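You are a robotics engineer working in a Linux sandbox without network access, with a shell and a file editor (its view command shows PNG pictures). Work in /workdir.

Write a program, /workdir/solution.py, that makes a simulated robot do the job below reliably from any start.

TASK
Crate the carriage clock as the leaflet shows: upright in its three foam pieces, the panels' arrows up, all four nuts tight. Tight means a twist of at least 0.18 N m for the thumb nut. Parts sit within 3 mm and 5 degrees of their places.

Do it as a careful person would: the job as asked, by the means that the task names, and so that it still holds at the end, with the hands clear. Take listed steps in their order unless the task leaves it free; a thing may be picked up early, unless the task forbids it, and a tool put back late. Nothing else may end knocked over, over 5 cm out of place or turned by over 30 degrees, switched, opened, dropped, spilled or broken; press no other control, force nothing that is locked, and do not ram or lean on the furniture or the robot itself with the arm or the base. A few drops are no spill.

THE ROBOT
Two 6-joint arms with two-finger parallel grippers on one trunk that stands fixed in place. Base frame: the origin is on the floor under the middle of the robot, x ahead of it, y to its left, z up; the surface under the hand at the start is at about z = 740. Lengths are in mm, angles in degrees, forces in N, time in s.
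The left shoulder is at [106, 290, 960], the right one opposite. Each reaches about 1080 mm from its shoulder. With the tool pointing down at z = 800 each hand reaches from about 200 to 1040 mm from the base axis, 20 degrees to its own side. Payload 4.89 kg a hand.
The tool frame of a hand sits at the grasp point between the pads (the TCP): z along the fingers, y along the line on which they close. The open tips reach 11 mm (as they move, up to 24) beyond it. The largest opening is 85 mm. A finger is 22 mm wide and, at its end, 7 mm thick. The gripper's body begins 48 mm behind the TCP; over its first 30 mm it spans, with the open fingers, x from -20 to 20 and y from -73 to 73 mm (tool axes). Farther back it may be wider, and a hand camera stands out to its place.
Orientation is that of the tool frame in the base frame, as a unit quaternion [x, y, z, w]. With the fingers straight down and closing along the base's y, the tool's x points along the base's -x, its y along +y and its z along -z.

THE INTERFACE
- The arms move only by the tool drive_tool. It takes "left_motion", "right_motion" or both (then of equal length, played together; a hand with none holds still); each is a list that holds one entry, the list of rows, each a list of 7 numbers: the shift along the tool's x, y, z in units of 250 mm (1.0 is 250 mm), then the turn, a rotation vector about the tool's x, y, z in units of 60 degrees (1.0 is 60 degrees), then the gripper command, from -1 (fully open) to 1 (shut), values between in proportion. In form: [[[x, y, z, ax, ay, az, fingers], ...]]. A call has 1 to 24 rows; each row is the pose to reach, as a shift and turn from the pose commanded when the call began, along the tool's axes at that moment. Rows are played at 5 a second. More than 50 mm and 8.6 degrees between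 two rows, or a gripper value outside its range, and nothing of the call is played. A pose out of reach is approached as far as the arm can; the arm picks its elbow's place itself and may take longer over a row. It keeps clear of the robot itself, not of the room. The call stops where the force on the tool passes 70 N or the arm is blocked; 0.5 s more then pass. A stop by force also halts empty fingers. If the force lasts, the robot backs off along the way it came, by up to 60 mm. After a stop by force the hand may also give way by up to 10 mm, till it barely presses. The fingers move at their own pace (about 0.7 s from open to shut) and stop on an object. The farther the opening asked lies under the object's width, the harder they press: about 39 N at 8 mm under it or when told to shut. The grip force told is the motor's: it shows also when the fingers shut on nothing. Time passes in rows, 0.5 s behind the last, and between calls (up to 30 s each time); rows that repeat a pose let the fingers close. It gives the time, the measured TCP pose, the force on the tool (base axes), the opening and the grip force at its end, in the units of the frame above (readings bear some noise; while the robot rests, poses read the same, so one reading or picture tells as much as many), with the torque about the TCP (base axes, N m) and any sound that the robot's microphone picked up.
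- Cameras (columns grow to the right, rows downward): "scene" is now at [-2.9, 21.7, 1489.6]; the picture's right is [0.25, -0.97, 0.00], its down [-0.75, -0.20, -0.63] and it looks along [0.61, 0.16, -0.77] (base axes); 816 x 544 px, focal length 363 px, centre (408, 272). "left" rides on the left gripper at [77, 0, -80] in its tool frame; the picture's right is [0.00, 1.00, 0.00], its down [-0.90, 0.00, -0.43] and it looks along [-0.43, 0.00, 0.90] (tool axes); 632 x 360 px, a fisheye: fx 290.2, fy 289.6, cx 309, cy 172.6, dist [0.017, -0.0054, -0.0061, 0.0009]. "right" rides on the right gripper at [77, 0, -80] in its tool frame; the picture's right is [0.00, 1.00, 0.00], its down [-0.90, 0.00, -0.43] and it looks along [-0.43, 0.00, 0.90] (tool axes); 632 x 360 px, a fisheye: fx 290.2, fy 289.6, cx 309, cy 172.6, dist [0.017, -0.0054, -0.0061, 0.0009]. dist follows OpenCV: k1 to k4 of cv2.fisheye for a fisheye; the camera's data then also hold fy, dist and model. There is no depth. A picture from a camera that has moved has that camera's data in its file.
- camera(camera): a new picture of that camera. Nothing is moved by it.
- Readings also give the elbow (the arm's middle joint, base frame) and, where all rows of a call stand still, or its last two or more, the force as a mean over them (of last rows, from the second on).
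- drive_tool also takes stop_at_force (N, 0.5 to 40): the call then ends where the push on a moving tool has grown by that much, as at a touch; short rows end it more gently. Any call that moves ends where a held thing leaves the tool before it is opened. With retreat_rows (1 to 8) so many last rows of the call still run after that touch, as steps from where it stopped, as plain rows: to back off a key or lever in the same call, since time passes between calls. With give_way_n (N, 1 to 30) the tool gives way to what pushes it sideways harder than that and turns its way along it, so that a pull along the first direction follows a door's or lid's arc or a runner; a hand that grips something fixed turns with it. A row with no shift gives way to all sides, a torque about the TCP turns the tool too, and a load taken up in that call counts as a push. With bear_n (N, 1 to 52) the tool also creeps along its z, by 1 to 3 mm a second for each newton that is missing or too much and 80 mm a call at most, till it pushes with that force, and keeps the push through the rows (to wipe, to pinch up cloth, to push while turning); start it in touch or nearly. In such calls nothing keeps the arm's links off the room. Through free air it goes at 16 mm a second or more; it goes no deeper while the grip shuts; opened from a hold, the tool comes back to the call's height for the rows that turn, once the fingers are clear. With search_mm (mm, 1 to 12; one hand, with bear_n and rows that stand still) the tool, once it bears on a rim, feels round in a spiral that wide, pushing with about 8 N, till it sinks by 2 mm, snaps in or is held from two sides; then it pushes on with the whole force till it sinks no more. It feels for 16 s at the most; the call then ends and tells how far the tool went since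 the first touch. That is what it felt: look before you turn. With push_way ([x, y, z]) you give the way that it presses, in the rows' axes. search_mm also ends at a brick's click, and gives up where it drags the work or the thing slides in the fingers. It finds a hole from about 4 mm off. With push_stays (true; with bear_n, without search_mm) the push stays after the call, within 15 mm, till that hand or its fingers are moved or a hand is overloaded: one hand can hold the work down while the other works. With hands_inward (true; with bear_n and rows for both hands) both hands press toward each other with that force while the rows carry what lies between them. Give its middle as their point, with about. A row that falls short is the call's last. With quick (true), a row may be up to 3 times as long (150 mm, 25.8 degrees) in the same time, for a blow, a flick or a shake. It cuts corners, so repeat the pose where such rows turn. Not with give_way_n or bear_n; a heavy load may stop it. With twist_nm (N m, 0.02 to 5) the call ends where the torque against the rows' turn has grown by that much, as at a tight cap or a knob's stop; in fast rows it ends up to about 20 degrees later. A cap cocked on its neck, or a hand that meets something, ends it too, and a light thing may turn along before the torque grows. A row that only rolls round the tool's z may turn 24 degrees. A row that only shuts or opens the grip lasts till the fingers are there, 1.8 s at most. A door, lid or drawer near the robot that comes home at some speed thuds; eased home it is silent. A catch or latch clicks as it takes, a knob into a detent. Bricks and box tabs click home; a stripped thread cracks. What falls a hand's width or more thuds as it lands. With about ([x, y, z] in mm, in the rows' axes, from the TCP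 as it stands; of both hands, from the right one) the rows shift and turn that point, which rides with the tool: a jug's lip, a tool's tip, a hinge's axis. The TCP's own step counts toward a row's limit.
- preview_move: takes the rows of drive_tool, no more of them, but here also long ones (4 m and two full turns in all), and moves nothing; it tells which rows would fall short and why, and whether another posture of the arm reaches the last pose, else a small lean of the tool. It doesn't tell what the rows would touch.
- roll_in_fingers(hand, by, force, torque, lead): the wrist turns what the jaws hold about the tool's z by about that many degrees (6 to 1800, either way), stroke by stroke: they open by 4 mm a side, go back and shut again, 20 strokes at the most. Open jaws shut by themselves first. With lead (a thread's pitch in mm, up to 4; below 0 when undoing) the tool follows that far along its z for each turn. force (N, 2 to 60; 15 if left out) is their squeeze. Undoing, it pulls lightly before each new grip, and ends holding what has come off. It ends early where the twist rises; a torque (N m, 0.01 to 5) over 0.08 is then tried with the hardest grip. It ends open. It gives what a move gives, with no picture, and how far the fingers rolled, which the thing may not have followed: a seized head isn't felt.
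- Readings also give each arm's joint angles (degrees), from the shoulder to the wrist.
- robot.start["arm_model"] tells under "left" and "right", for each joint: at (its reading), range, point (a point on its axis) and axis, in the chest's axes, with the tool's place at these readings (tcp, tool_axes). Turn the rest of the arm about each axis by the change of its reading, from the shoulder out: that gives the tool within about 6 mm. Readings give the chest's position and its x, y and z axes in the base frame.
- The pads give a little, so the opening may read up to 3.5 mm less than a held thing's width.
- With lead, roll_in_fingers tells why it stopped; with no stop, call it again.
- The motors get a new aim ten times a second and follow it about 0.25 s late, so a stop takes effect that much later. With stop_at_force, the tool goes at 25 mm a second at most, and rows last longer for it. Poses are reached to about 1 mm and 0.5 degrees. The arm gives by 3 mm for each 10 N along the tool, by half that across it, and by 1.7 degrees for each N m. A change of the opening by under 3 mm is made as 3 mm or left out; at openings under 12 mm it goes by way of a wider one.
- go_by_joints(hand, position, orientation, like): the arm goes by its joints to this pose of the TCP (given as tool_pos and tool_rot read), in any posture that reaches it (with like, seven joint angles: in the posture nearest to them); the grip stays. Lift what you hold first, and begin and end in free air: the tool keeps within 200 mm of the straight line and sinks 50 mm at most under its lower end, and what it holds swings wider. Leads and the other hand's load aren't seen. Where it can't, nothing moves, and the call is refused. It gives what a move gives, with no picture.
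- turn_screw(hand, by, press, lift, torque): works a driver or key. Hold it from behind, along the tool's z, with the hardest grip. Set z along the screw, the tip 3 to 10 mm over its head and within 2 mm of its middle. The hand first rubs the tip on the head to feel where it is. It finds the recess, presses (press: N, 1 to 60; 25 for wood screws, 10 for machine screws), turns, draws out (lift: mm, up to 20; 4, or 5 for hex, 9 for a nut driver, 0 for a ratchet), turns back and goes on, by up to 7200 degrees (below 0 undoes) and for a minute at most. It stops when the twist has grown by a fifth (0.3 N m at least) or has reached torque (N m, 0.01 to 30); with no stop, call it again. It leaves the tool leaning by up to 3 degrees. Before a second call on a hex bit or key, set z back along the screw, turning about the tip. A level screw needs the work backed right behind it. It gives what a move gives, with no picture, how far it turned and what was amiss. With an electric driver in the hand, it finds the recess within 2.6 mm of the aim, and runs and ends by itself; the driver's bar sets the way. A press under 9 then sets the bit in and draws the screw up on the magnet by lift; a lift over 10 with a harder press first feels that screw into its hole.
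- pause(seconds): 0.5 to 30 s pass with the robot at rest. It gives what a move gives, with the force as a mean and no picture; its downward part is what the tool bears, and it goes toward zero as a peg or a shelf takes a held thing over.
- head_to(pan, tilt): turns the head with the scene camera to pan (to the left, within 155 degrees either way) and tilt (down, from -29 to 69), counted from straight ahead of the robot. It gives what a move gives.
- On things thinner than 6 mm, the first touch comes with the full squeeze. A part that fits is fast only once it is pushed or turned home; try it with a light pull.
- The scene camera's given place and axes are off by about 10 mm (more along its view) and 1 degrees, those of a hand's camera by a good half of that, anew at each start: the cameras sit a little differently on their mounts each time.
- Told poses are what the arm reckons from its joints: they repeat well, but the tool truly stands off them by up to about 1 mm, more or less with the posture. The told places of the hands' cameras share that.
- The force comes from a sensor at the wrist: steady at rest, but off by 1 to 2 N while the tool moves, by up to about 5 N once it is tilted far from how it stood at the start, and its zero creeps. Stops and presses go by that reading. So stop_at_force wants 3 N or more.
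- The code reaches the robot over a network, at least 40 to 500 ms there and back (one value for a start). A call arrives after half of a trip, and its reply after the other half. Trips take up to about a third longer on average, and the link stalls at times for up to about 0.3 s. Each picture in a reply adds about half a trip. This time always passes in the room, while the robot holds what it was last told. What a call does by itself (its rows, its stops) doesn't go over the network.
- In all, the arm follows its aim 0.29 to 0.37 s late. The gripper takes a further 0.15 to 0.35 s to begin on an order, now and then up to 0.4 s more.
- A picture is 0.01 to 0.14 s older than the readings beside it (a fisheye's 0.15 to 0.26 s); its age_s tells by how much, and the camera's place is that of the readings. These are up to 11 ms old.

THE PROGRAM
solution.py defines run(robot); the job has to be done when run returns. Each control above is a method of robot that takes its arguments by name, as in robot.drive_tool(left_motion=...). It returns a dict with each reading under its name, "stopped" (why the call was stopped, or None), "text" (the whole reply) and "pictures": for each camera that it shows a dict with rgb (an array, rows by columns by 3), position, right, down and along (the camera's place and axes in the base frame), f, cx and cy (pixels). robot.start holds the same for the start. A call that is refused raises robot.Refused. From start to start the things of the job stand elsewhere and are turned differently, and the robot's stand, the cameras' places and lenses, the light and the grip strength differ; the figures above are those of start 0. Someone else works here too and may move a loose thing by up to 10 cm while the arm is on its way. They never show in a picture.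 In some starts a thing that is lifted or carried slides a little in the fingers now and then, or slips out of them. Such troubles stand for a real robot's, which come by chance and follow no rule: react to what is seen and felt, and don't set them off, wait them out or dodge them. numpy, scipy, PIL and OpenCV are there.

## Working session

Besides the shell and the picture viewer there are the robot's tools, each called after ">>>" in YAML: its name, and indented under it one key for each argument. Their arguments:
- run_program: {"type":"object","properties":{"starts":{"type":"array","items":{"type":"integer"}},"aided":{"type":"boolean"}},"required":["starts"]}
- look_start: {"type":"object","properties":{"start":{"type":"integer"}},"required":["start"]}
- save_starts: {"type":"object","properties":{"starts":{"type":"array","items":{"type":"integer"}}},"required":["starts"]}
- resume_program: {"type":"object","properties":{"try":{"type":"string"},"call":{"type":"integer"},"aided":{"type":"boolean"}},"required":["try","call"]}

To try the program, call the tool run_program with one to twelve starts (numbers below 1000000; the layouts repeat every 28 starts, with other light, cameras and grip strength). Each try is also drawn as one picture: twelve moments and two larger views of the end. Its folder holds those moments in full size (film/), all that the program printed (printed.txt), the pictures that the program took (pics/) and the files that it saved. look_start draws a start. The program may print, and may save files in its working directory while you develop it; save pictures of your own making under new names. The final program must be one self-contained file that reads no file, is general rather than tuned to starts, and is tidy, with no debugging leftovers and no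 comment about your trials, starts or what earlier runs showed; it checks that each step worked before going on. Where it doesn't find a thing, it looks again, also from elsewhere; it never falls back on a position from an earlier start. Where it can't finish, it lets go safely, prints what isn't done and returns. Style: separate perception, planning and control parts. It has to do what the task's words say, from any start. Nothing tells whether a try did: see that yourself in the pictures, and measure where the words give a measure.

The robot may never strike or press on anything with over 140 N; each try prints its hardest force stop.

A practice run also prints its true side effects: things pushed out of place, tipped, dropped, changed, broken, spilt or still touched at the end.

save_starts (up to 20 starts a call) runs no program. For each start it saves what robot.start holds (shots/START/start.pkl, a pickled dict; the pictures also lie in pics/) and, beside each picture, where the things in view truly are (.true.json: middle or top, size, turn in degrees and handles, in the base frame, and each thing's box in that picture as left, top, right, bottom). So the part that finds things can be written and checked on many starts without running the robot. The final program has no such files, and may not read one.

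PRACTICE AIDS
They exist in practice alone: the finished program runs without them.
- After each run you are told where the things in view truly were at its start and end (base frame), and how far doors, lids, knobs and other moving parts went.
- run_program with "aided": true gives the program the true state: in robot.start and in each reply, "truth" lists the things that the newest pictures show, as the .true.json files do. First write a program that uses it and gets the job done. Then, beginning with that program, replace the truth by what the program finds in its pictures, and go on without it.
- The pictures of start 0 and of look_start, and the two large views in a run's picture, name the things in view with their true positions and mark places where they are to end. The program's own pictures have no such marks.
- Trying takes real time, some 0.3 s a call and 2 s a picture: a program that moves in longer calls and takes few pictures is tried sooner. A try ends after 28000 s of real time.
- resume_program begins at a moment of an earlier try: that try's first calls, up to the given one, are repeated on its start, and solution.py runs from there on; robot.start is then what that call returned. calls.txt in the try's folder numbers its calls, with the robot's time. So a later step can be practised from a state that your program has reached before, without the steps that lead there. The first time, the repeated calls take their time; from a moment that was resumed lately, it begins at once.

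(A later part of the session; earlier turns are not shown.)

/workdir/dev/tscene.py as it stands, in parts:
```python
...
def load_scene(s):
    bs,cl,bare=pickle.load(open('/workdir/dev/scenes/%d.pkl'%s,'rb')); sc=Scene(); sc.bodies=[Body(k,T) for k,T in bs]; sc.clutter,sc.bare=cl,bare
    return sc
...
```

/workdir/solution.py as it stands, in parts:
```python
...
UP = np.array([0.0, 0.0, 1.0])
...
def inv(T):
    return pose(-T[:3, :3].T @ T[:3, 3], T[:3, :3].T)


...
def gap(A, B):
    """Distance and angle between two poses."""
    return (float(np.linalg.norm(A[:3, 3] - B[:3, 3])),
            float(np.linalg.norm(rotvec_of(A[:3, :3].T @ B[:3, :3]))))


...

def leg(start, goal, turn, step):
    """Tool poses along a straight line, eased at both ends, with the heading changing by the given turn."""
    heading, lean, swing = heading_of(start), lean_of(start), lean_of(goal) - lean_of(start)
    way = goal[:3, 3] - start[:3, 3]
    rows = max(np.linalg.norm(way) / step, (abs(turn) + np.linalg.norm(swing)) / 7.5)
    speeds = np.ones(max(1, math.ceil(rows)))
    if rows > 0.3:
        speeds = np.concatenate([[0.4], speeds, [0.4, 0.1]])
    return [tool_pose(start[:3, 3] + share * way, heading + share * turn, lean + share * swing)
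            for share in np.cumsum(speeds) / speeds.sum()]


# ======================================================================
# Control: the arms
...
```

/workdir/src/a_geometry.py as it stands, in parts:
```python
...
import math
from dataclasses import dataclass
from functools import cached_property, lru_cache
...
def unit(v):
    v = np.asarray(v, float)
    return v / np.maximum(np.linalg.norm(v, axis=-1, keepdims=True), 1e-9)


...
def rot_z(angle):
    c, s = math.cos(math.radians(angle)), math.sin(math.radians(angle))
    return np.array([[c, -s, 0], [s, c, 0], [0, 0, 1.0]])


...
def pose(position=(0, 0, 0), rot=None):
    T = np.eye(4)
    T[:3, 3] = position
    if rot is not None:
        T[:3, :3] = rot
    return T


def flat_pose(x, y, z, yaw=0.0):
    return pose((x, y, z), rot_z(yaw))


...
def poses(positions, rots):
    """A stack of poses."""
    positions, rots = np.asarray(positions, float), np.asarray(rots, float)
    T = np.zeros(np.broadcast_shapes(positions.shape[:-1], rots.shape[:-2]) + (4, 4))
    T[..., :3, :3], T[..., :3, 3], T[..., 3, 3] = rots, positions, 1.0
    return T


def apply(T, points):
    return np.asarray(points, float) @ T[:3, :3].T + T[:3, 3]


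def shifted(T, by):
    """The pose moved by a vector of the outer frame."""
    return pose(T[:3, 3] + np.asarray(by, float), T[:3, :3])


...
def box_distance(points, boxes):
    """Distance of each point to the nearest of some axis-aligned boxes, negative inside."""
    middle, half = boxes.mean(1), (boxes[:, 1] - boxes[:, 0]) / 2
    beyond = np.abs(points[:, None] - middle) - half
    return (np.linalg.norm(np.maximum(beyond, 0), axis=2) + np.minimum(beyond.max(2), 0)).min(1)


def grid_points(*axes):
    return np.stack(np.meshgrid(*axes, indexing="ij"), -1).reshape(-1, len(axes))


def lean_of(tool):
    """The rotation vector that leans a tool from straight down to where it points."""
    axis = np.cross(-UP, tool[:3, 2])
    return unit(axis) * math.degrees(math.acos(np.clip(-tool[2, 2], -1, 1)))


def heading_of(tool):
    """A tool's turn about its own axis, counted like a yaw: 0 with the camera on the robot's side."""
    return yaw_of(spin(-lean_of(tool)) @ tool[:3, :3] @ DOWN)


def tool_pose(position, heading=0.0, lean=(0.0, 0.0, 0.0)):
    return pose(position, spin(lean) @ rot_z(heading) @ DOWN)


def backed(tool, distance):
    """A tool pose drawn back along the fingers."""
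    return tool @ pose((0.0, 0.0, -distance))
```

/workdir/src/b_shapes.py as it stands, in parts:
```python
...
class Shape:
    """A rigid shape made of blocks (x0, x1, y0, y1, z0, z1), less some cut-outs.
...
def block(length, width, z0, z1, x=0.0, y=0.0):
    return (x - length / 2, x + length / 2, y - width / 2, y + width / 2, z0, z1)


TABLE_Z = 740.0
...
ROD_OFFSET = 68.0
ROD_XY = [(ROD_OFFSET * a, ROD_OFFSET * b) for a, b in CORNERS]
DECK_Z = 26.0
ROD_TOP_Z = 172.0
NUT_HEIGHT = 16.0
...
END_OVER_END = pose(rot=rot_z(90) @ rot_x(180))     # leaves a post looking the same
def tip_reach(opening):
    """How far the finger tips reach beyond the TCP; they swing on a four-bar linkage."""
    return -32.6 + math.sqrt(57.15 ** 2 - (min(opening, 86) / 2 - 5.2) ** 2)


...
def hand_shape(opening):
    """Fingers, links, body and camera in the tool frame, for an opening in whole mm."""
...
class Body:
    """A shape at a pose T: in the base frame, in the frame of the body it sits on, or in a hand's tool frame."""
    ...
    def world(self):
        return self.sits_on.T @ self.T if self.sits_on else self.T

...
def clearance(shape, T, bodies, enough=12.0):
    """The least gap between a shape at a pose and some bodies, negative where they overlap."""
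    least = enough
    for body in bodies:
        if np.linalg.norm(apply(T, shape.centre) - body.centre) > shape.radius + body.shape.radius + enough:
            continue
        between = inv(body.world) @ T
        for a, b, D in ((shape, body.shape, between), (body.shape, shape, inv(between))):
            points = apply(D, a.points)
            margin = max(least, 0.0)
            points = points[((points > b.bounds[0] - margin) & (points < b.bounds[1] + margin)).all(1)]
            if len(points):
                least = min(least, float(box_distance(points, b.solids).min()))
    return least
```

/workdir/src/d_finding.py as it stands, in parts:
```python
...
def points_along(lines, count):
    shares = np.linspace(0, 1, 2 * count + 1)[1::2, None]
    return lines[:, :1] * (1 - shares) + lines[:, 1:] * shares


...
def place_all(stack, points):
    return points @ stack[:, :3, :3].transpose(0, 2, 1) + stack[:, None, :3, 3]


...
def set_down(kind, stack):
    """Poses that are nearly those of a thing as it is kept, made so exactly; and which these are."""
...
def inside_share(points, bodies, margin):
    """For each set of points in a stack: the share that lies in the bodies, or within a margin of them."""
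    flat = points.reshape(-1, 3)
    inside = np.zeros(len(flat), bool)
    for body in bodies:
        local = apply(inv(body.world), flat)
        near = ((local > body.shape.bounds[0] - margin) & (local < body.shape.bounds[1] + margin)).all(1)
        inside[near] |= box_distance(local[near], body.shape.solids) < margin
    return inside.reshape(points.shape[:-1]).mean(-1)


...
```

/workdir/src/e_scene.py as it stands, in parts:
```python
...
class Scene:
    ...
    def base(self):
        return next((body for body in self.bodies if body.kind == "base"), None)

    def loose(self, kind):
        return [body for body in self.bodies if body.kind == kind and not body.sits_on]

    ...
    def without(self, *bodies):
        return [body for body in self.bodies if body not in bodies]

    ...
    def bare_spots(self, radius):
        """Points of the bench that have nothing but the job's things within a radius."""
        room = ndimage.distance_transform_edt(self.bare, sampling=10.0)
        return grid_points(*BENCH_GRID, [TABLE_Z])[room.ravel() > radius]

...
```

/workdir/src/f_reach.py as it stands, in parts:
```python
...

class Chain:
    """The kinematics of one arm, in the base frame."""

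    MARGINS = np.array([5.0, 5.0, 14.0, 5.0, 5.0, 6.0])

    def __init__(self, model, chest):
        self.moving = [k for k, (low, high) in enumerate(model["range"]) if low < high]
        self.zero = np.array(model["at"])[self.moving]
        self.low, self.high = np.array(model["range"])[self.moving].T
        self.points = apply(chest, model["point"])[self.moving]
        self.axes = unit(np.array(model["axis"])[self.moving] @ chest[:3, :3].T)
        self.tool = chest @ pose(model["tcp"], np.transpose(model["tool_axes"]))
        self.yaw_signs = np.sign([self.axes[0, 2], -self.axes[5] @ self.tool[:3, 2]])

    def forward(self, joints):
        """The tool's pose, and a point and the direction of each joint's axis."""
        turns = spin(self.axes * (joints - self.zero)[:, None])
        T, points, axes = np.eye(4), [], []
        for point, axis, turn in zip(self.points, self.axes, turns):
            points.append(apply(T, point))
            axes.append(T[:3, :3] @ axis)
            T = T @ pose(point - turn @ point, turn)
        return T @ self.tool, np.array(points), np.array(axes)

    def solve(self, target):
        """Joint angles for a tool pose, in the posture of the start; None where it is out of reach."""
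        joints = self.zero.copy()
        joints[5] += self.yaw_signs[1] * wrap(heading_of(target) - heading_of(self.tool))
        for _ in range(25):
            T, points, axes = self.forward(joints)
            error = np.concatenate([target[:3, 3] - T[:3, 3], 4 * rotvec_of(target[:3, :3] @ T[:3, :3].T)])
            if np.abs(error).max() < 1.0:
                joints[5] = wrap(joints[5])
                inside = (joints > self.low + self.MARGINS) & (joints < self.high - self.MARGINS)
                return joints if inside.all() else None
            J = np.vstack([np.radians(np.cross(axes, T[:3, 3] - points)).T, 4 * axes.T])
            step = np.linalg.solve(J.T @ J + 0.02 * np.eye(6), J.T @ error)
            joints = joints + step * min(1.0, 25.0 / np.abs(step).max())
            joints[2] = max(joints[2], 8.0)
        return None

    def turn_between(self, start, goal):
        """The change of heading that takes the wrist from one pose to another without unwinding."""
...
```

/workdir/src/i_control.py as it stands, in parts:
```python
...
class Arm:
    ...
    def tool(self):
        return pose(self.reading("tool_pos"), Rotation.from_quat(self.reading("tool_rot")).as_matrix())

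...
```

```bash
cd /workdir; cat > src/g_grasps.py <<'E'
from f_reach import *


# ======================================================================
# Planning: the leaflet's steps, and the ways to hold each part
# ======================================================================

@dataclass(eq=False)
class Slot:
    """A part's place in the base's frame, whose y points away from the robot."""
    kind: str
    T: np.ndarray
    entry: float                  # the height over its seat at which the part begins to slide in
    bias: tuple = (0.0, 0.0)      # where to aim within its play


def leaflet():
    """The places in the leaflet's order; of like ones, those far from the robot come first."""
    corners = [(k, *ROD_XY[k]) for k in (3, 2, 0, 1)]
    sides = [(0, ROD_OFFSET, 0), (-ROD_OFFSET, 0, 90), (ROD_OFFSET, 0, 90), (0, -ROD_OFFSET, 0)]
    return [Slot("cradle", flat_pose(0, 0, DECK_Z), 10),
            Slot("clock", flat_pose(0, 0, 38), 22),
            Slot("collar", flat_pose(0, 0, 60), 53),
            *[Slot("post", flat_pose(x, y, 81, 90 * k), 146, 0.5 * np.sign((x, y))) for k, x, y in corners],
            *[Slot("panel", flat_pose(x, y, DECK_Z, yaw), 110) for x, y, yaw in sides],
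            Slot("pad", flat_pose(0, 0, 114), 22),
            Slot("top", flat_pose(0, 0, 136), 36),
            *[Slot("bar", flat_pose(0, y, 142), 30) for y in (ROD_OFFSET, -ROD_OFFSET)],
            *[Slot("nut", flat_pose(x, y, 154), 18) for _, x, y in corners]]


@dataclass
class Hold:
    """How a kind of part is taken. Foam is held from inside its holes, so that it keeps its shape."""
    width: float          # the opening while it is held
    openings: tuple       # on the way in and out
    top: float            # the height of the face that the fingers reach over
    depths: tuple         # and how far they do
    turns: tuple          # directions of the closing axis
    leans: tuple = (0, 15, 30)
    slides: tuple = (0,)
    inside: bool = False


QUARTERS, HALVES, ANY_TURN = (0, 90, 180, 270), (0, 180), tuple(range(0, 360, 15))
HOLDS = {
    "cradle": Hold(41, (15,), 34, (17,), QUARTERS, inside=True),
    "collar": Hold(41, (24,), 54, (7,), QUARTERS, inside=True),
    "pad": Hold(77, (58,), 20, (10,), (90, 270), (0, 15), inside=True),
    "clock": Hold(48, (68, 58), 67, (30,), QUARTERS, (0, 15, 30, 45)),
    "post": Hold(30, (48, 38), 55, (19, 35, 50), QUARTERS, (0, 10, 20, 30, 40, 50, 60)),
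    "panel": Hold(6, (22, 14), 109, (19,), HALVES, (0, 10, 20, 30), (0, -20, 20)),
    "top": Hold(18, (36,), 20, (12.5,), HALVES),
    "bar": Hold(24, (42, 32), 12, (10,), HALVES, slides=(0, -25, 25)),
    "nut": Hold(27, (44, 35), NUT_HEIGHT, (10,), ANY_TURN, (0, 30, 45)),
}


def symmetries(kind):
    """The turns that leave a part looking the same."""
    if kind == "post":
        return [pose(), END_OVER_END]
    turns = {"clock": (0,), "top": (0,), "cradle": QUARTERS, "collar": QUARTERS, "nut": ANY_TURN[::2]}
    return [pose(rot=rot_z(turn)) for turn in turns.get(kind, HALVES)]


@dataclass(eq=False)
class Grasp:
    """The tool's pose in a part's frame."""
    T: np.ndarray
    lean: float
    cost: float


@lru_cache(maxsize=None)
def grasps(kind):
    """The hand may lean about its closing axis, so the pads always lie flat on the part."""
    hold, part, found = HOLDS[kind], Body(kind, pose()), []
    leans = sorted({sign * lean for lean in hold.leans for sign in (1, -1)})
    for turn, lean, depth, slide in itertools.product(hold.turns, leans, hold.depths, hold.slides):
        pad_z = hold.top - depth + 10 * math.cos(math.radians(lean)) + 11 * abs(math.sin(math.radians(lean)))
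        T = flat_pose(0, 0, 0, turn) @ backed(tool_pose((slide, 0, pad_z), 0, (0, lean, 0)), tip_reach(hold.width) - 10)
        if clearance(hand_shape(hold.openings[-1]), T, [part]) > (-2 if hold.inside else 2.5):
            cost = abs(slide) / 15 + (lean / 25) ** 2 * (depth == hold.depths[0])
            found.append(Grasp(T, lean, cost))
    if kind == "post":
        found += [Grasp(END_OVER_END @ grasp.T, grasp.lean, grasp.cost) for grasp in found]
    return found
E
cat > src/h_planner.py <<'E'
from g_grasps import *


# ======================================================================
# Planning: which hand takes which part, and along what route
# ======================================================================

HOVERS = (95.0, 42.0)       # how far behind a grasp the hand stops to look
HEADROOM = 15.0
MOST_LEAN = 62.0


class Skyline:
    """The height of the bodies over the bench, a little widened."""

    def __init__(self, bodies, widen=20):
        self.heights = np.full((130, 200), TABLE_Z)
        for body in bodies:
            corners, covered = body.corners, np.zeros(self.heights.shape, np.uint8)
            cv2.fillConvexPoly(covered, cv2.convexHull(np.int32(self._cells(corners)[::-1]).T.copy()), 1)
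            self.heights = np.maximum(self.heights, covered * corners[:, 2].max())
        self.heights = ndimage.maximum_filter(self.heights, 2 * (widen // 10) + 1)

    def _cells(self, points):
        return tuple(np.clip(np.rint(points[..., k] / 10).astype(int) + first, 0, size - 1)
                     for k, first, size in ((0, 0, 130), (1, 100, 200)))

    def rise(self, points, floor=TABLE_Z):
        """By how much points have to rise to be over everything."""
        return float((np.maximum(self.heights[self._cells(points)], floor) - points[..., 2]).max())


@dataclass
class Plan:
    """One hand takes a part and puts it into its slot, or, with no slot, upright on the bench."""
    side: str
    part: Body
    grasp: Grasp
    goal: np.ndarray            # the part's pose at the end, in the frame of the slot or the base frame
    slot: Slot = None
    opening_in: int = 0
    opening_out: int = 0

    @property
    def pick(self):
        return self.part.world @ self.grasp.T


def at_height(tool, z):
    return shifted(tool, UP * (z - tool[2, 3]))


def at_most(tool, x):
    return shifted(tool, (min(0.0, x - tool[0, 3]), 0, 0))


def strain(tool):
    """How awkward a tool pose is: best is straight down, with the camera on the robot's side."""
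    lean = math.degrees(math.acos(np.clip(-tool[2, 2], -1, 1)))
    return math.inf if lean > MOST_LEAN else (lean / 25) ** 2 + (heading_of(tool) / 90) ** 2


def cheapest(options, judge, patience=400):
    """Of (cost, option) pairs, the one whose cost is least once the judge has added to it."""
    best, chosen = math.inf, None
    for cost, option in sorted(options, key=lambda pair: pair[0]):
        if cost >= best or patience == 0:
            break
        total = cost + judge(option)
        patience -= math.isfinite(best)
        if total < best:
            best, chosen = total, option
    return best, chosen


class Planner:
    """Chooses grasps and routes for the scene as it is known."""

    def __init__(self, scene, chains):
        self.scene, self.chains = scene, chains

    @property
    def front(self):
        """Behind this x stand leaflets and other tall things: a hand goes there only straight ahead."""
        return self.scene.base.T[0, 3] if self.scene.base else 550.0

    def within_reach(self, side, tool):
        """A tool pose, drawn toward the arm's own side of the bench until the arm reaches it."""
        chain = self.chains[side]
        way = unit((chain.home - tool[:3, 3]) * (1, 1, 0))
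        for distance in range(0, 500, 20):
            if chain.solve(shifted(tool, way * distance)) is not None:
                return shifted(tool, way * distance)
        return None

    @staticmethod
    def clear_height(skyline, tools, load, floor=TABLE_Z):
        """The height of the TCP at which the hand and its load pass over everything in some poses."""
        points = hand_shape(60).points[::5]
        if load:
            points = np.vstack([points, apply(load.T, load.shape.points[::4]), apply(load.T, load.shape.hull)])
        return skyline.rise(place_all(np.array([at_height(tool, 0) for tool in tools]), points), floor) + HEADROOM

    def lifted(self, side, tool, load, skyline):
        """The pose over a tool pose from which the hand can come forward; None if it is out of reach."""
        way = leg(tool, at_most(tool, self.front), 0, 20)
        for floor in (TABLE_Z + 110, TABLE_Z):
            over = at_height(tool, max(tool[2, 3], self.clear_height(skyline, way, load, floor)))
            if self.chains[side].solve(over) is not None:
                return over
        return None

    def route(self, side, start, goal, load):
        """Waypoints from one tool pose to another: up, forward, across, back and down."""
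        chain, skyline = self.chains[side], Skyline(self.scene.bodies)
        if np.linalg.norm((goal - start)[:2, 3]) < 12 and gap(start, goal)[1] < 6:
            return [at_height(goal if goal[2, 3] < start[2, 3] else start, max(start[2, 3], goal[2, 3])), goal]
        first, last = (self.lifted(side, tool, load, skyline) for tool in (start, goal))
        first, last = start if first is None else first, goal if last is None else last
        for front in self.front - np.arange(0, 200, 25):
            a, b = at_most(first, front), at_most(last, front)
            z = self.clear_height(skyline, leg(a, b, chain.turn_between(a, b), 20), load, TABLE_Z + 110)
            a, b = at_height(a, max(z, a[2, 3])), at_height(b, max(z, b[2, 3]))
            if chain.solve(a) is not None and chain.solve(b) is not None:
                break
        points = [start]
        for point in (at_height(first, a[2, 3]) if first[0, 3] <= front else first, a, b, last, goal):
            if max(gap(points[-1], point)) > 0.5:
                points.append(point)
        return points[1:] or [goal]

    def station(self, side, tools, hold, load, others):
        """What it costs to have the hand at a grasp and on the way there, and the opening to have."""
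        chain = self.chains[side]
        best = (math.inf, 0)
        for opening in hold.openings:
            hand = hand_shape(opening)
            room = min(clearance(hand, tool, others, 6.0) for tool in tools)
            if room > -3 and apply(tools[0], hand.points)[:, 2].min() > TABLE_Z + 0.5:
                room = min(room, 6.0 if hold.inside else (opening - hold.width) / 2)
                best = min(best, (0.1 * (6 - room) ** 2 + 8 * max(0.0, 1 - room), opening), key=lambda b: b[0])
        joints = [chain.solve(tool) for tool in (tools[0], tools[-1])] if math.isfinite(best[0]) else [None]
        if any(angles is None for angles in joints) or self.lifted(side, tools[0], load, Skyline(others)) is None:
            return math.inf, 0
        wrist = chain.wrist_points(joints[0])
        if Skyline(others, 50).rise(wrist) > -WRIST_RADIUS:
            return math.inf, 0
        near = box_distance(apply(inv(tools[0]), self.clutter_near(tools[0])), hand_shape(best[1]).solids) < 12
        near = near.sum() + cKDTree(wrist).query_ball_point(self.clutter_near(tools[0]), WRIST_RADIUS + 10,
                                                            return_length=True).astype(bool).sum()
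        return best[0] + min(near / 15, 6.0), best[1]

    def clutter_near(self, tool):
        clutter = self.scene.clutter
        return clutter[np.linalg.norm(clutter - backed(tool, 120)[:3, 3], axis=1) < 300]

    def judge_pick(self, plan, judged):
        key = plan.side, plan.part, plan.grasp
        if key not in judged:
            tools = [backed(plan.pick, distance) for distance in (0, 15, *HOVERS[::-1])]
            load = Body(plan.part.kind, inv(plan.grasp.T), True)
            judged[key] = self.station(plan.side, tools, HOLDS[load.kind], load, self.scene.without(plan.part))
        cost, plan.opening_in = judged[key]
        return cost

    def judge_place(self, plan, place):
        tools = [shifted(place, UP * height) for height in (0, 15, 40)]
        load = Body(plan.part.kind, inv(plan.grasp.T), True)
        cost, plan.opening_out = self.station(plan.side, tools, HOLDS[load.kind], load, self.scene.without(plan.part))
        return cost

    def picks(self, parts, busy):
        """Every (cost, side, part, grasp) in which the hand doesn't lean too far."""
        for side, part in itertools.product(self.chains, parts):
            for grasp in grasps(part.kind):
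                pick = part.world @ grasp.T
                cost = grasp.cost + strain(pick) + self.chains[side].stretch(pick) + 0.7 * (side != busy)
                if math.isfinite(cost):
                    yield cost, side, part, grasp

    def straight_in(self, parts, slot, busy):
        """The best way to take one of some parts and put it into a slot, and its cost."""
        options, judged, target = [], {}, self.scene.base.T @ slot.T
        for cost, side, part, grasp in self.picks(parts, busy):
            if abs(grasp.lean) <= (0 if slot.kind == "nut" else 30):
                for turn in symmetries(slot.kind):
                    place = target @ turn @ grasp.T
                    options.append((cost + 1.5 * strain(place) + self.chains[side].stretch(place),
                                    Plan(side, part, grasp, turn, slot)))

        def judge(plan):
            cost = self.judge_pick(plan, judged)
            return cost + self.judge_place(plan, target @ plan.goal @ plan.grasp.T) if math.isfinite(cost) else cost

        return cheapest(options, judge)

    def free_spots(self, part, count=14):
        """Places on the bench with room for a part and in easy reach of both arms, with their costs."""
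        spots = self.scene.bare_spots(np.linalg.norm(part.shape.bounds[1, :2]) + 18)
        room = np.full(len(spots), np.inf)
        for body in self.scene.without(part):
            room = np.minimum(room, box_distance(apply(inv(body.world), spots), body.shape.bounds[None]))
        room -= np.linalg.norm(part.shape.bounds[1, :2])
        costs = np.linalg.norm((spots[:, :2] - (540, 0)) / (150, 250), axis=1) + 60 / np.clip(room, 1, 70)
        costs[(room < 10) | (spots[:, 0] > self.front + 40)] = np.inf
        order = np.argsort(costs)[:np.isfinite(costs).sum()]
        chosen = []
        for k in order:
            if len(chosen) < count and all(np.linalg.norm(spots[k] - spots[j]) > 35 for j in chosen):
                chosen.append(k)
        return [(costs[k], spots[k] - UP * part.shape.bounds[0, 2]) for k in chosen]

    def put_down(self, plan, spots, slot=None):
        """The best place to stand a part that is taken as planned, from where it can go into a slot."""
        options = []
        ends = symmetries("post") if plan.part.kind == "post" else [pose()]
        for (cost, spot), yaw, end in itertools.product(spots, range(0, 360, 30), ends):
            goal = flat_pose(*spot, yaw) @ end
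            place = goal @ plan.grasp.T
            options.append((cost + strain(place) + self.chains[plan.side].stretch(place),
                            Plan(plan.side, plan.part, plan.grasp, goal, None, plan.opening_in)))

        def judge(option):
            cost = self.judge_place(option, option.goal @ option.grasp.T)
            if slot and math.isfinite(cost):
                was = option.part.T, option.part.sits_on
                option.part.T, option.part.sits_on = option.goal, None
                cost += self.straight_in([option.part], slot, option.side)[0] / 100
                option.part.T, option.part.sits_on = was
            return cost

        return cheapest(options, judge, 25)

    def by_way_of_bench(self, parts, slot, busy):
        """The best way to stand one of some parts on the bench, to be taken anew."""
        judged, found, spots = {}, {}, {part: self.free_spots(part) for part in parts}
        options = [(cost + (grasp.lean / 25) ** 2, Plan(side, part, grasp, None))
                   for cost, side, part, grasp in self.picks(parts, busy)]

        def judge(plan):
            cost = self.judge_pick(plan, judged)
            if not math.isfinite(cost) or len(found) >= 6 and any(found.values()):
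                return math.inf
            more, found[id(plan)] = self.put_down(plan, spots[plan.part], slot)
            return cost + more - (plan.grasp.lean / 25) ** 2

        cost, plan = cheapest(options, judge)
        return cost, plan and found[id(plan)]
E
python - <<'E'
p='/workdir/src/f_reach.py'; s=open(p).read()
s=s.replace('''class Chain:
    """The kinematics''','''WRIST_RADIUS = 60.0


class Chain:
    """The kinematics''')
s=s.replace('''        self.yaw_signs = np.sign([self.axes[0, 2], -self.axes[5] @ self.tool[:3, 2]])
''','''        self.yaw_signs = np.sign([self.axes[0, 2], -self.axes[5] @ self.tool[:3, 2]])
        self.shoulder = self.points[0]
        self.home = np.array([450.0, self.shoulder[1] / 2, 1000.0])

    def stretch(self, tool):
        """A rough cost of how far the arm has to reach; infinite where it surely can't."""
        distance = np.linalg.norm(backed(tool, 242)[:3, 3] - self.shoulder)
        return math.inf if distance > 960 else (distance / 700) ** 4

    def wrist_points(self, joints):
        """Points along the middle of the wrist's links."""
        points = self.forward(joints)[1]
        return points_along(np.stack([points[2:5], points[3:6]], 1), 6).reshape(-1, 3)[3:]
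''')
s=s.replace('''        joints = self.zero.copy()
''','''        if math.isinf(self.stretch(target)):
            return None
        joints = self.zero.copy()
''')
s+='''

def leg(start, goal, turn, step):
    """Tool poses along a straight line, eased at both ends, with the heading changing by the given turn."""
    heading, lean, swing = heading_of(start), lean_of(start), lean_of(goal) - lean_of(start)
    way = goal[:3, 3] - start[:3, 3]
    rows = max(np.linalg.norm(way) / step, (abs(turn) + np.linalg.norm(swing)) / 7.5)
    speeds = np.ones(max(1, math.ceil(rows)))
    if rows > 0.3:
        speeds = np.concatenate([[0.4], speeds, [0.4, 0.1]])
    return [tool_pose(start[:3, 3] + share * way, heading + share * turn, lean + share * swing)
            for share in np.cumsum(speeds) / speeds.sum()]
'''
open(p,'w').write(s)
E
dev/py - <<'E'
import pickle,glob,numpy as np
for d in sorted(glob.glob('/workdir/runs/01[01]_*'))[:24:4]:
    s=pickle.load(open(d+'/start.pkl','rb')); m=s['arm_model']
    print(d[-10:],s['chest position'],m['right']['point'][0],m['left']['point'][0],m['right']['at'],m['left']['at'])
s=pickle.load(open('/workdir/shots/0/start.pkl','rb')); print(s['arm_model']['right']['point'],s['arm_model']['left']['point'])
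E
```

```text
10_start12 [0.1, 0.0, 960.0] [60.0, -420.0, 0.0] [60.0, 420.0, 0.0] [-1.89, 0.99, 0.0, 108.41, 109.4, 90.03, -1.91] [9.17, 7.05, 0.0, 96.59, 103.65, 90.0, 9.21]
10_start16 [-0.2, -0.1, 959.9] [60.0, -420.0, 0.0] [60.0, 420.0, 0.0] [-7.41, 13.93, 0.0, 85.62, 99.64, 90.1, -7.45] [6.45, 11.69, 0.0, 88.85, 100.51, 89.99, 6.48]
10_start20 [-0.1, -0.1, 960.0] [60.0, -420.0, 0.0] [60.0, 420.0, 0.0] [8.0, 10.8, 0.0, 98.21, 109.04, 90.0, 8.01] [-3.77, 17.19, 0.0, 92.41, 109.57, 90.0, -3.79]
11_start24 [-0.0, -0.0, 960.1] [60.0, -420.0, 0.0] [60.0, 420.0, 0.0] [-15.84, 3.58, 0.0, 104.06, 107.65, 90.02, -15.85] [8.83, 13.7, 0.0, 86.83, 100.54, 90.01, 8.85]
11_start28 [0.0, -0.0, 960.0] [60.0, -420.0, 0.0] [60.0, 420.0, 0.0] [28.8, 7.36, 0.0, 88.47, 95.87, 90.01, 28.79] [-10.46, -9.24, 0.0, 108.41, 99.06, 89.93, -10.55]
11_start32 [-0.0, -0.1, 960.0] [60.0, -420.0, 0.0] [60.0, 420.0, 0.0] [13.92, 7.88, 0.0, 103.56, 111.49, 90.07, 13.91] [-17.93, 6.71, 0.0, 102.0, 108.66, 90.01, -17.92]
[[60.0, -420.0, 0.0], [14.0, -289.9, 0.0], [14.0, -289.9, 0.0], [144.3, -382.7, 414.9], [498.7, -257.3, 303.9], [456.3, -137.6, 303.9], [550.6, -104.2, 203.9]] [[60.0, 420.0, 0.0], [106.0, 289.9, 0.0], [106.0, 289.9, 0.0], [33.4, 403.2, 423.9], [397.8, 532.1, 358.5], [440.1, 412.4, 358.5], [534.5, 445.7, 258.6]]
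```

```bash
cd /workdir; python - <<'E'
p='/workdir/src/f_reach.py'; s=open(p).read()
s=s.replace('''        points = self.forward(joints)[1]
        return points_along(np.stack([points[2:5], points[3:6]], 1), 6).reshape(-1, 3)[3:]
''','''        tool, points, _ = self.forward(joints)
        points[5] = backed(tool, WRIST_BACK)[:3, 3]
        return points_along(np.stack([points[2:5], points[3:6]], 1), 6).reshape(-1, 3)[3:]
''').replace("backed(tool, 242)","backed(tool, WRIST_BACK)").replace("WRIST_RADIUS = 60.0","WRIST_BACK, WRIST_RADIUS = 242.0, 60.0")
open(p,'w').write(s)
p='/workdir/src/h_planner.py'; s=open(p).read()
s+='''
    def next_move(self, parts, slot, busy):
        """A plan that brings one of some parts into a slot, or nearer to it; None if there is none."""
        ready = [part for part in parts if abs(part.world[2, 2]) > 0.96]
        cost, plan = self.straight_in(ready, slot, busy)
        if cost > 25:
            other_cost, other = self.by_way_of_bench(parts, slot, busy)
            if other_cost + 15 < cost:
                cost, plan = other_cost, other
        self.cost = cost  # dev
        return plan

    def in_the_way(self):
        """The loose parts that lie in or on the base."""
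        inside = Body("room", self.scene.base.T, shape=Shape([block(166, 166, DECK_Z - 4, ROD_TOP_Z)]))
        return [part for part in self.scene.bodies if part.kind in HOLDS and not part.sits_on
                and clearance(part.shape, part.T, [inside]) < 3]
'''
open(p,'w').write(s)
E
cat > dev/tplan.py <<'E'
"""tplan.py layouts [-v]: dry-run the planner on stored scenes"""
from tscene import *
from h_planner import *
st=pickle.load(open('/workdir/shots/0/start.pkl','rb'))
CH={h:Chain(st['arm_model'][h],pose(st['chest position'],np.transpose(st['chest axes']))) for h in ('left','right')}
def lean(T): return np.linalg.norm(lean_of(T))
def check(P,side,a,b,load,w):
    bad=[]; pts=P.route(side,a,b,load); path=[]; s=a
    for g in pts: path+=leg(s,g,CH[side].turn_between(s,g),45); s=g
    n=sum(CH[side].solve(t) is None for t in path)
    if n: bad.append('IK%d'%n)
    return bad
def dry(s,verbose):
    sc=load_scene(s); P=Planner(sc,CH); busy=None; out=[]; t0=time.time()
    cur={'left':tool_pose((400,700,1080)),'right':tool_pose((400,-700,1080))}
    def do(p):
        nonlocal busy
        goal=sc.base.T@p.slot.T@p.goal if p.slot else p.goal; place=goal@p.grasp.T
        bad=check(P,p.side,cur[p.side],backed(p.pick,95),None,0)
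        sc.bodies.remove(p.part); over=shifted(place,UP*((p.slot.entry if p.slot else 0)+15))
        bad+=check(P,p.side,shifted(p.pick,UP*30),over,Body(p.part.kind,inv(p.grasp.T),True),0)
        txt='%s%s:%s c%.0f l%.0f/%.0f h%.0f/%.0f o%d/%d%s'%('' if p.slot else '^',p.part.kind,p.side[0],P.cost,lean(p.pick),lean(place),heading_of(p.pick),heading_of(place),p.opening_in,p.opening_out,' '+' '.join(bad) if bad else '')
        if verbose or bad or not p.slot or P.cost>16 or lean(place)>12: out.append(txt)
        sc.bodies.append(p.part); cur[p.side]=shifted(place,UP*70); busy=p.side
        if p.slot: p.part.T,p.part.sits_on=p.slot.T,sc.base
        else: p.part.T=set_down(p.part.kind,goal[None])[0][0]
    for b in P.in_the_way():
        P.cost,p=P.by_way_of_bench([b],None,busy)
        if p: do(p)
        else: out.append('!!CANNOT CLEAR %s'%b.kind)
    for slot in leaflet():
        for k in range(3):
            parts=sc.loose(slot.kind)
            if not parts: break
            p=P.next_move(parts,slot,busy)
            if p is None: out.append('!!NO PLAN %s %s'%(slot.kind,slot.T[:2,3])); break
            do(p)
            if p.slot: break
    print(s,'%.0fs'%(time.time()-t0),np.int_(sc.base.T[:2,3]),' | '.join(out),flush=True)
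if __name__=='__main__':
    for s in sys.argv[1:]:
        if s!='-v': dry(int(s),'-v' in sys.argv)
E
timeout 550 dev/py dev/tplan.py 9 0 -v
```

```text
9 35s [574  94] cradle:l c4 l15/15 h12/0 o15/15 | clock:l c3 l0/0 h-58/90 o68/68 | collar:l c12 l0/0 h-20/-90 o24/24 | post:l c2 l0/0 h-26/0 o48/48 | post:l c3 l10/10 h16/0 o48/48 | post:l c2 l0/0 h41/0 o48/48 | post:r c3 l0/0 h-9/0 o48/48 | panel:r c6 l0/0 h-86/-90 o22/22 | panel:r c4 l0/0 h-86/0 o22/22 | panel:r c5 l0/0 h-86/0 o22/22 | panel:r c6 l0/0 h-86/-90 o22/22 | pad:l c3 l0/0 h86/0 o58/58 | top:r c5 l0/0 h-3/-90 o36/36 | bar:r c10 l0/0 h-90/-90 o32/42 | bar:r c11 l15/15 h92/90 o42/42 | nut:l c2 l0/0 h1/0 o44/44 | nut:l c2 l0/0 h45/-15 o44/44 | nut:l c2 l0/0 h-46/-15 o44/44 | ^nut:l c7 l30/30 h-15/-15 o44/44 | nut:l c1 l0/0 h0/0 o44/44
0 139s [575 219] cradle:l c1 l0/0 h8/-2 o15/15 | clock:l c2 l0/0 h114/-2 o68/68 | collar:l c12 l0/0 h26/88 o24/24 | post:l c3 l0/0 h-43/88 o48/48 | post:l c2 l0/0 h-18/-2 o48/48 | post:l c2 l0/0 h-89/-2 o48/48 | ^post:r c14 l45/60 h98/30 o48/48 | post:l c3 l0/0 h-60/88 o48/48 | panel:l c8 l10/10 h81/88 o22/22 | panel:l c4 l0/0 h82/-2 o22/22 | panel:l c5 l2/0 h82/-2 o14/22 | panel:l c6 l0/0 h82/88 o22/22 | pad:l c2 l0/0 h-83/-2 o58/58 | top:r c11 l0/0 h86/-92 o36/36 | bar:l c8 l0/0 h93/88 o42/42 | bar:l c10 l0/0 h-90/88 o42/42 | nut:l c2 l0/0 h54/13 o44/44 | nut:l c27 l0/0 h-35/13 o44/44 | ^nut:l c7 l30/30 h28/-15 o44/44 | nut:l c1 l0/0 h-0/-2 o44/44
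```

```bash
cd /workdir; python - <<'E'
p='/workdir/src/f_reach.py'; s=open(p).read()
s=s.replace('''        """A rough cost of how far the arm has to reach; infinite where it surely can't."""
        distance = np.linalg.norm(backed(tool, WRIST_BACK)[:3, 3] - self.shoulder)
        return math.inf if distance > 960 else (distance / 700) ** 4
''','''        """A rough cost of how far out and across the arm has to reach; infinite where it surely can't."""
        distance = np.linalg.norm(tool[:3, 3] - WRIST_BACK * tool[:3, 2] - self.shoulder)
        across = max(0.0, -tool[1, 3] * np.sign(self.shoulder[1]))
        return math.inf if distance > 950 else (distance / 800) ** 4 + (across / 150) ** 2
''')
open(p,'w').write(s)
p='/workdir/src/h_planner.py'; s=open(p).read()
s=s.replace("def cheapest(options, judge, patience=400)","def cheapest(options, judge, patience=40)")
s=s.replace('''                    options.append((cost + 1.5 * strain(place) + self.chains[side].stretch(place),
                                    Plan(side, part, grasp, turn, slot)))''','''                    more = abs(grasp.lean) / 4 + 1.5 * strain(place) + self.chains[side].stretch(place)
                    options.append((cost + more, Plan(side, part, grasp, turn, slot)))''')
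s=s.replace("if cost >= best or patience == 0:","if cost >= best or patience <= 0:")
open(p,'w').write(s)
p='/workdir/src/g_grasps.py'; s=open(p).read()
s=s.replace('''            cost = abs(slide) / 15 + (lean / 25) ** 2 * (depth == hold.depths[0])
''','''            cost = abs(slide) / 15 + (lean / 35) ** 2 * (depth == hold.depths[0])
''')
open(p,'w').write(s)
E
timeout 550 dev/py -m cProfile -s cumtime dev/tplan.py 0 -v | cut -c1-900 | head -32
```

```text
0 153s [575 219] cradle:l c1 l0/0 h8/-2 o15/15 | clock:l c2 l0/0 h114/-2 o68/68 | collar:l c11 l0/0 h26/88 o24/24 | post:l c2 l0/0 h-43/88 o48/48 | post:l c2 l0/0 h-18/-2 o48/48 | post:l c1 l0/0 h-89/-2 o48/48 | ^post:r c14 l45/60 h-82/-0 o48/48 | post:r c2 l0/0 h0/-2 o48/48 | panel:l c10 l0/0 h81/88 o22/22 | panel:l c5 l0/0 h82/-2 o22/22 | panel:r c5 l2/0 h82/-2 o14/22 | panel:r c7 l0/0 h82/88 o22/22 | pad:l c2 l0/0 h-83/-2 o58/58 | top:r c11 l0/0 h86/-92 o36/36 | bar:l c7 l0/0 h93/88 o42/42 | bar:l c9 l0/0 h-90/88 o42/42 | nut:l c26 l0/0 h-35/13 o44/44 | nut:l c2 l0/0 h54/13 o44/44 | ^nut:l c7 l30/30 h43/30 o44/44 | nut:l c1 l0/0 h-30/-2 o44/44
         55819473 function calls (55730022 primitive calls) in 153.815 seconds

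   Ordered by: cumulative time

   ncalls  tottime  percall  cumtime  percall filename:lineno(function)
    411/1    0.006    0.000  153.903  153.903 {built-in method builtins.exec}
        1    0.000    0.000  153.903  153.903 tplan.py:1(<module>)
        1    0.001    0.001  153.068  153.068 tplan.py:13(dry)
       20    0.003    0.000  150.331    7.517 h_planner.py:250(next_move)
   139/23    0.030    0.000  147.958    6.433 h_planner.py:63(cheapest)
     3909    3.245    0.001  137.363    0.035 h_planner.py:132(station)
      122    0.367    0.003  135.991    1.115 h_planner.py:181(straight_in)
        3    0.001    0.000  133.193   44.398 h_planner.py:234(by_way_of_bench)
      191    0.003    0.000  133.038    0.697 h_planner.py:240(judge)
       14    0.024    0.002  125.353    8.954 h_planner.py:213(put_down)
      168    0.021    0.000  125.007    0.744 h_planner.py:223(judge)
     3311    0.060    0.000  124.009    0.037 h_planner.py:191(judge)
     2711    0.086    0.000   87.495    0.032 h_planner.py:166(judge_place)
    26104   12.115    0.000   54.192    0.002 b_shapes.py:219(clearance)
155199/82051    0.133    0.000   54.082    0.001 {built-in method builtins.min}
    33414    0.062    0.000   53.968    0.002 h_planner.py:138(<genexpr>)
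     3502    0.047    0.000   50.263    0.014 h_planner.py:157(judge_pick)
    77622   14.719    0.000   48.597    0.001 a_geometry.py:117(box_distance)
  1520260   38.094    0.000   38.094    0.000 {method 'reduce' of 'numpy.ufunc' objects}
    12214    1.998    0.000   25.306    0.002 f_reach.py:49(solve)
   314197    0.234    0.000   18.952    0.000 {method 'max' of 'numpy.ndarray' objects}
   314197    0.146    0.000   18.718    0.000 _methods.py:41(_amax)
   834703    7.445    0.000   18.656    0.000 _linalg.py:2623(norm)
  1963821   14.112    0.000   14.580    0.000 a_geometry.py:75(apply)
     7114    4.510    0.001   13.501    0.002 h_planner.py:16(__init__)
   122259    0.708    0.000   12.204    0.000 a_geometry.py:134(heading_of)
```

```bash
cd /workdir; python - <<'E'
p='/workdir/src/a_geometry.py'; s=open(p).read()
old=s[s.index("    beyond = np.abs(points[:, None] - middle)"):s.index("def grid_points")]
s=s.replace(old,'''    x, y, z = (np.abs(points[:, k] - middle[:, k, None]) - half[:, k, None] for k in range(3))
    outside = np.sqrt(np.maximum(x, 0) ** 2 + np.maximum(y, 0) ** 2 + np.maximum(z, 0) ** 2)
    return (outside + np.minimum(np.maximum(np.maximum(x, y), z), 0)).min(0)


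def within(points, bounds, margin):
    """Which points lie in a box, or within a margin of it."""
    inside = (points > bounds[0] - margin) & (points < bounds[1] + margin)
    return inside[:, 0] & inside[:, 1] & inside[:, 2]


''')
open(p,'w').write(s)
p='/workdir/src/b_shapes.py'; s=open(p).read()
s=s.replace('''            margin = max(least, 0.0)
            points = points[((points > b.bounds[0] - margin) & (points < b.bounds[1] + margin)).all(1)]
''','''            points = points[within(points, b.bounds, max(least, 0.0))]
''')
open(p,'w').write(s)
p='/workdir/src/d_finding.py'; s=open(p).read()
s=s.replace("near = ((local > body.shape.bounds[0] - margin) & (local < body.shape.bounds[1] + margin)).all(1)","near = within(local, body.shape.bounds, margin)")
open(p,'w').write(s)
p='/workdir/src/h_planner.py'; s=open(p).read()
a=s.index("def cheapest"); b=s.index("class Planner")
s=s[:a]+'''def cheapest(options, judge, limit=math.inf):
    """Of (cost, option) pairs, the one whose cost is least once the judge has added to it."""
    best, chosen = limit, None
    for cost, option in sorted(options, key=lambda pair: pair[0]):
        if cost >= best:
            break
        total = cost + judge(option)
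        if total < best:
            best, chosen = total, option
    return best, chosen


'''+s[b:]
a=s.index("    def station(")
s=s[:a]+'''    def station(self, side, part, grasp, tools):
        """What it costs to have the hand at a grasp and on the way there, and the opening to have."""
        key = side, part, np.round(tools[0], 2).tobytes()
        if key not in self._stations:
            cost, opening = self.cramp(tools, HOLDS[part.kind], self.scene.without(part))
            if math.isfinite(cost):
                cost += self.stretch(side, tools, Body(part.kind, inv(grasp.T), True), self.scene.without(part))
            self._stations[key] = cost, opening
        return self._stations[key]

    @staticmethod
    def cramp(tools, hold, others):
        """The cost of too little room for the hand, and the opening at which it is least."""
        best = (math.inf, 0)
        for opening in hold.openings:
            hand = hand_shape(opening)
            room = clearance(hand, tools[0], others, 6.0 if hold.inside else min(6.0, (opening - hold.width) / 2))
            if room > -3 and apply(tools[0], hand.hull)[:, 2].min() > TABLE_Z + 0.5:
                room = min(clearance(hand, tool, others, room) for tool in tools[1:])
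                best = min(best, (0.1 * (6 - room) ** 2 + 8 * max(0.0, 1 - room), opening), key=lambda b: b[0])
            if room >= 4:
                break
        return best

    def stretch(self, side, tools, load, others):
        """Infinite where the arm can't get to a grasp and away with the load; else the cost of clutter there."""
        chain = self.chains[side]
        joints = chain.solve(tools[0])
        if joints is None or chain.solve(tools[-1]) is None or self.lifted(side, tools[0], load, Skyline(others)) is None:
            return math.inf
        wrist = chain.wrist_points(joints)
        if Skyline(others, 50).rise(wrist) > -WRIST_RADIUS:
            return math.inf
        clutter = self.scene.clutter[np.linalg.norm(self.scene.clutter - tools[0][:3, 3], axis=1) < 400]
        near_hand = box_distance(apply(inv(tools[0]), clutter), hand_shape(40).solids) < 12
        near_wrist = cKDTree(wrist).query(clutter)[0] < WRIST_RADIUS + 10
        return min((near_hand | near_wrist).sum() / 25, 6.0)

    def judge_pick(self, plan):
        tools = [backed(plan.pick, distance) for distance in (0, 15, *HOVERS[::-1])]
        cost, plan.opening_in = self.station(plan.side, plan.part, plan.grasp, tools)
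        return cost

    def judge_place(self, plan):
        place = (self.scene.base.T @ plan.slot.T if plan.slot else pose()) @ plan.goal @ plan.grasp.T
        tools = [shifted(place, UP * height) for height in (0, 15, 40)]
        cost, plan.opening_out = self.station(plan.side, plan.part, plan.grasp, tools)
        return cost

    def awkward(self, side, tool):
        return strain(tool) + self.chains[side].stretch(tool)

    def picks(self, parts, busy):
        """Every way to take one of some parts in which the hand doesn't lean too far, with a first cost."""
        self._stations = {}
        for side, part in itertools.product(self.chains, parts):
            for grasp in grasps(part.kind):
                cost = grasp.cost + self.awkward(side, part.world @ grasp.T) + 0.7 * (side != busy)
                if math.isfinite(cost):
                    yield cost, Plan(side, part, grasp)

    def straight_in(self, parts, slot, busy):
        """The best way to take one of some parts and put it into a slot, and its cost."""
        options, target = [], self.scene.base.T @ slot.T
        for cost, plan in self.picks(parts, busy):
            if abs(plan.grasp.lean) <= (0 if slot.kind == "nut" else 30):
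                for turn in symmetries(slot.kind):
                    more = abs(plan.grasp.lean) / 4 + 1.5 * self.awkward(plan.side, target @ turn @ plan.grasp.T)
                    options.append((cost + more, replace(plan, goal=turn, slot=slot)))

        def judge(plan):
            cost = self.judge_pick(plan)
            return cost + self.judge_place(plan) if math.isfinite(cost) else cost

        return cheapest(options, judge)

    def free_spots(self, part, count=14):
        """Places for a part on the bench, with room round them and in easy reach of both arms, with their costs."""
        radius = np.linalg.norm(part.shape.bounds[1, :2])
        spots = self.scene.bare_spots(radius + 18)
        room = np.min([box_distance(apply(inv(body.world), spots), body.shape.bounds[None])
                       for body in self.scene.without(part)], 0) - radius
        costs = np.linalg.norm((spots[:, :2] - (540, 0)) / (150, 250), axis=1) + 100 / np.clip(room, 1, 70)
        costs[(room < 10) | (spots[:, 0] > self.front + 40)] = np.inf
        chosen = []
        for k in np.argsort(costs)[:np.isfinite(costs).sum()]:
            if len(chosen) < count and all(np.linalg.norm(spots[k] - spots[j]) > 35 for j in chosen):
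                chosen.append(k)
        return [(costs[k], spots[k] - UP * part.shape.bounds[0, 2]) for k in chosen]

    def put_down(self, plan, spots):
        """The best place to stand a part that is taken as planned, and its cost."""
        options = []
        ends = symmetries("post") if plan.part.kind == "post" else [pose()]
        for (cost, spot), yaw, end in itertools.product(spots, range(0, 360, 30), ends):
            goal = flat_pose(*spot, yaw) @ end
            options.append((cost + self.awkward(plan.side, goal @ plan.grasp.T), replace(plan, goal=goal, slot=None)))
        return cheapest(options, self.judge_place)

    def by_way_of_bench(self, parts, busy):
        """The best way to stand one of some parts on the bench, to be taken anew, and its cost."""
        whole, spots = {}, {part: self.free_spots(part) for part in parts}
        parts = [part for part in parts if spots[part]]

        def least_to_come(plan):
            return (plan.grasp.lean / 25) ** 2 + spots[plan.part][0][0]

        def judge(plan):
            cost = self.judge_pick(plan)
            if math.isfinite(cost):
                more, whole[plan] = self.put_down(plan, spots[plan.part])
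                cost += more - least_to_come(plan)
            return cost

        cost, plan = cheapest([(cost + least_to_come(plan), plan) for cost, plan in self.picks(parts, busy)], judge)
        return cost, whole.get(plan)

    def next_move(self, parts, slot, busy):
        """A plan that brings one of some parts into a slot, or nearer to it; None if there is none."""
        cost, plan = self.straight_in([part for part in parts if abs(part.world[2, 2]) > 0.96], slot, busy)
        if cost > 20 and slot.kind != "panel":
            other_cost, other = self.by_way_of_bench(parts, busy)
            if other_cost + 10 < cost:
                cost, plan = other_cost, other
        self.cost = cost  # dev
        return plan

    def in_the_way(self):
        """The loose parts that lie in or on the base."""
        inside = Body("room", self.scene.base.T, shape=Shape([block(166, 166, DECK_Z - 4, ROD_TOP_Z)]))
        return [part for part in self.scene.bodies if part.kind in HOLDS and not part.sits_on
                and clearance(part.shape, part.T, [inside]) < 3]
'''
s=s.replace('''        self.scene, self.chains = scene, chains
''','''        self.scene, self.chains = scene, chains
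        self._stations = {}
''')
s=s.replace('''@dataclass
class Plan:''','''@dataclass(eq=False)
class Plan:''').replace("    goal: np.ndarray            #","    goal: np.ndarray = None     #")
open(p,'w').write(s)
E
sed -i 's/^from dataclasses import dataclass/from dataclasses import dataclass, replace/' src/a_geometry.py
sed -i 's/P.by_way_of_bench(\[b\],None,busy)/P.by_way_of_bench([b],busy)/' dev/tplan.py
(timeout 560 dev/py dev/tplan.py 0 1 2 3 4 5 6 7 8 9 10 11 12 13 > /tmp/s1.txt 2>&1 &) ; timeout 560 dev/py dev/tplan.py 14 15 16 17 18 19 20 21 22 23 24 25 26 27 > /tmp/s2.txt 2>&1; cat /tmp/s1.txt /tmp/s2.txt
```

```text
0 24s [575 219] ^post:r c14 l45/60 h-82/-0 o48/48 | ^nut:l c7 l30/30 h25/45 o44/44 | ^nut:l c7 l30/30 h28/45 o44/44
1 18s [574  94] ^post:l c13 l45/30 h84/-0 o48/48 | ^nut:l c6 l30/30 h5/0 o44/44 | ^nut:l c7 l30/30 h-28/-0 o44/44
2 13s [574  44] ^post:l c12 l50/40 h1/-0 o48/48 | ^nut:l c6 l30/30 h-51/0 o44/44
3 20s [674 144] ^post:l c12 l40/50 h76/-0 o48/48 | ^post:l c12 l50/40 h-74/-0 o48/48 | ^nut:l c8 l30/30 h-43/-15 o44/44 | !!NO PLAN nut [ 68. -68.]
4 20s [570 203] ^post:l c12 l50/40 h83/-30 o48/48 | ^post:r c15 l51/50 h76/-0 o48/48 | ^nut:l c6 l30/30 h19/-15 o44/44 | ^nut:l c7 l30/30 h-47/-15 o44/44
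5 10s [574 194] ^nut:l c7 l30/30 h26/-0 o44/44
6 10s [724  44] ^post:l c11 l37/30 h77/-0 o48/48 | ^nut:l c6 l30/30 h-42/-15 o44/44
7 15s [677   3] ^post:l c51 l50/40 h60/30 o48/48 | ^nut:l c6 l30/30 h27/-0 o44/44
8 14s [566   4] ^post:r c10 l41/40 h21/-30 o48/48 | ^post:r c13 l40/50 h-44/-30 o38/48 | ^nut:l c7 l30/30 h2/0 o44/44
9 13s [574  94] ^nut:l c6 l30/30 h-15/-15 o44/44
14 18s [724  94] !!CANNOT CLEAR post | !!NO PLAN post [-68. -68.] | !!NO PLAN post [ 68. -68.] | panel:r c14 l20/20 h82/90 o22/22 | ^nut:l c6 l30/30 h9/45 o44/44
15 11s [623  44] ^post:r c5 l9/10 h84/0 o38/48 | ^nut:l c6 l30/30 h-15/0 o44/44
16 13s [624  -5] ^post:r c6 l22/10 h-51/-0 o38/48 | ^nut:r c6 l30/30 h15/15 o44/44
17 12s [672  64] ^nut:l c6 l30/30 h-1/-15 o44/44 | ^nut:l c6 l30/30 h-20/-15 o44/44
18 12s [624  93] ^nut:l c6 l30/30 h-2/-0 o44/44
19 17s [674 144] ^post:l c12 l40/50 h-98/0 o48/48 | ^nut:l c6 l30/30 h-3/0 o44/44 | ^nut:l c6 l30/30 h-45/15 o44/44
20 12s [624  93] ^nut:l c7 l30/30 h-65/-15 o44/44
21 9s [574  45] ^post:l c11 l42/10 h-83/0 o48/48 | ^nut:l c6 l30/30 h15/0 o44/44
22 9s [528  59] 
23 17s [524 143] !!NO PLAN post [68. 68.] | !!NO PLAN post [-68. -68.] | !!NO PLAN post [ 68. -68.] | ^nut:l c7 l30/30 h17/-15 o44/44 | ^nut:l c8 l30/30 h82/-15 o44/44
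24 10s [576   0] ^nut:r c6 l30/30 h15/0 o44/44
25 13s [568 173] ^post:r c36 l37/40 h70/-0 o38/48 | ^nut:l c7 l30/30 h33/-0 o44/44
26 10s [574 144] ^post:l c13 l30/60 h42/-0 o48/48 | ^nut:l c6 l30/30 h3/0 o44/44 | ^nut:l c7 l30/30 h-60/-15 o44/44
27 18s [524 194] ^nut:l c7 l30/30 h6/-0 o44/44 | ^nut:l c7 l30/30 h33/-0 o44/44
```

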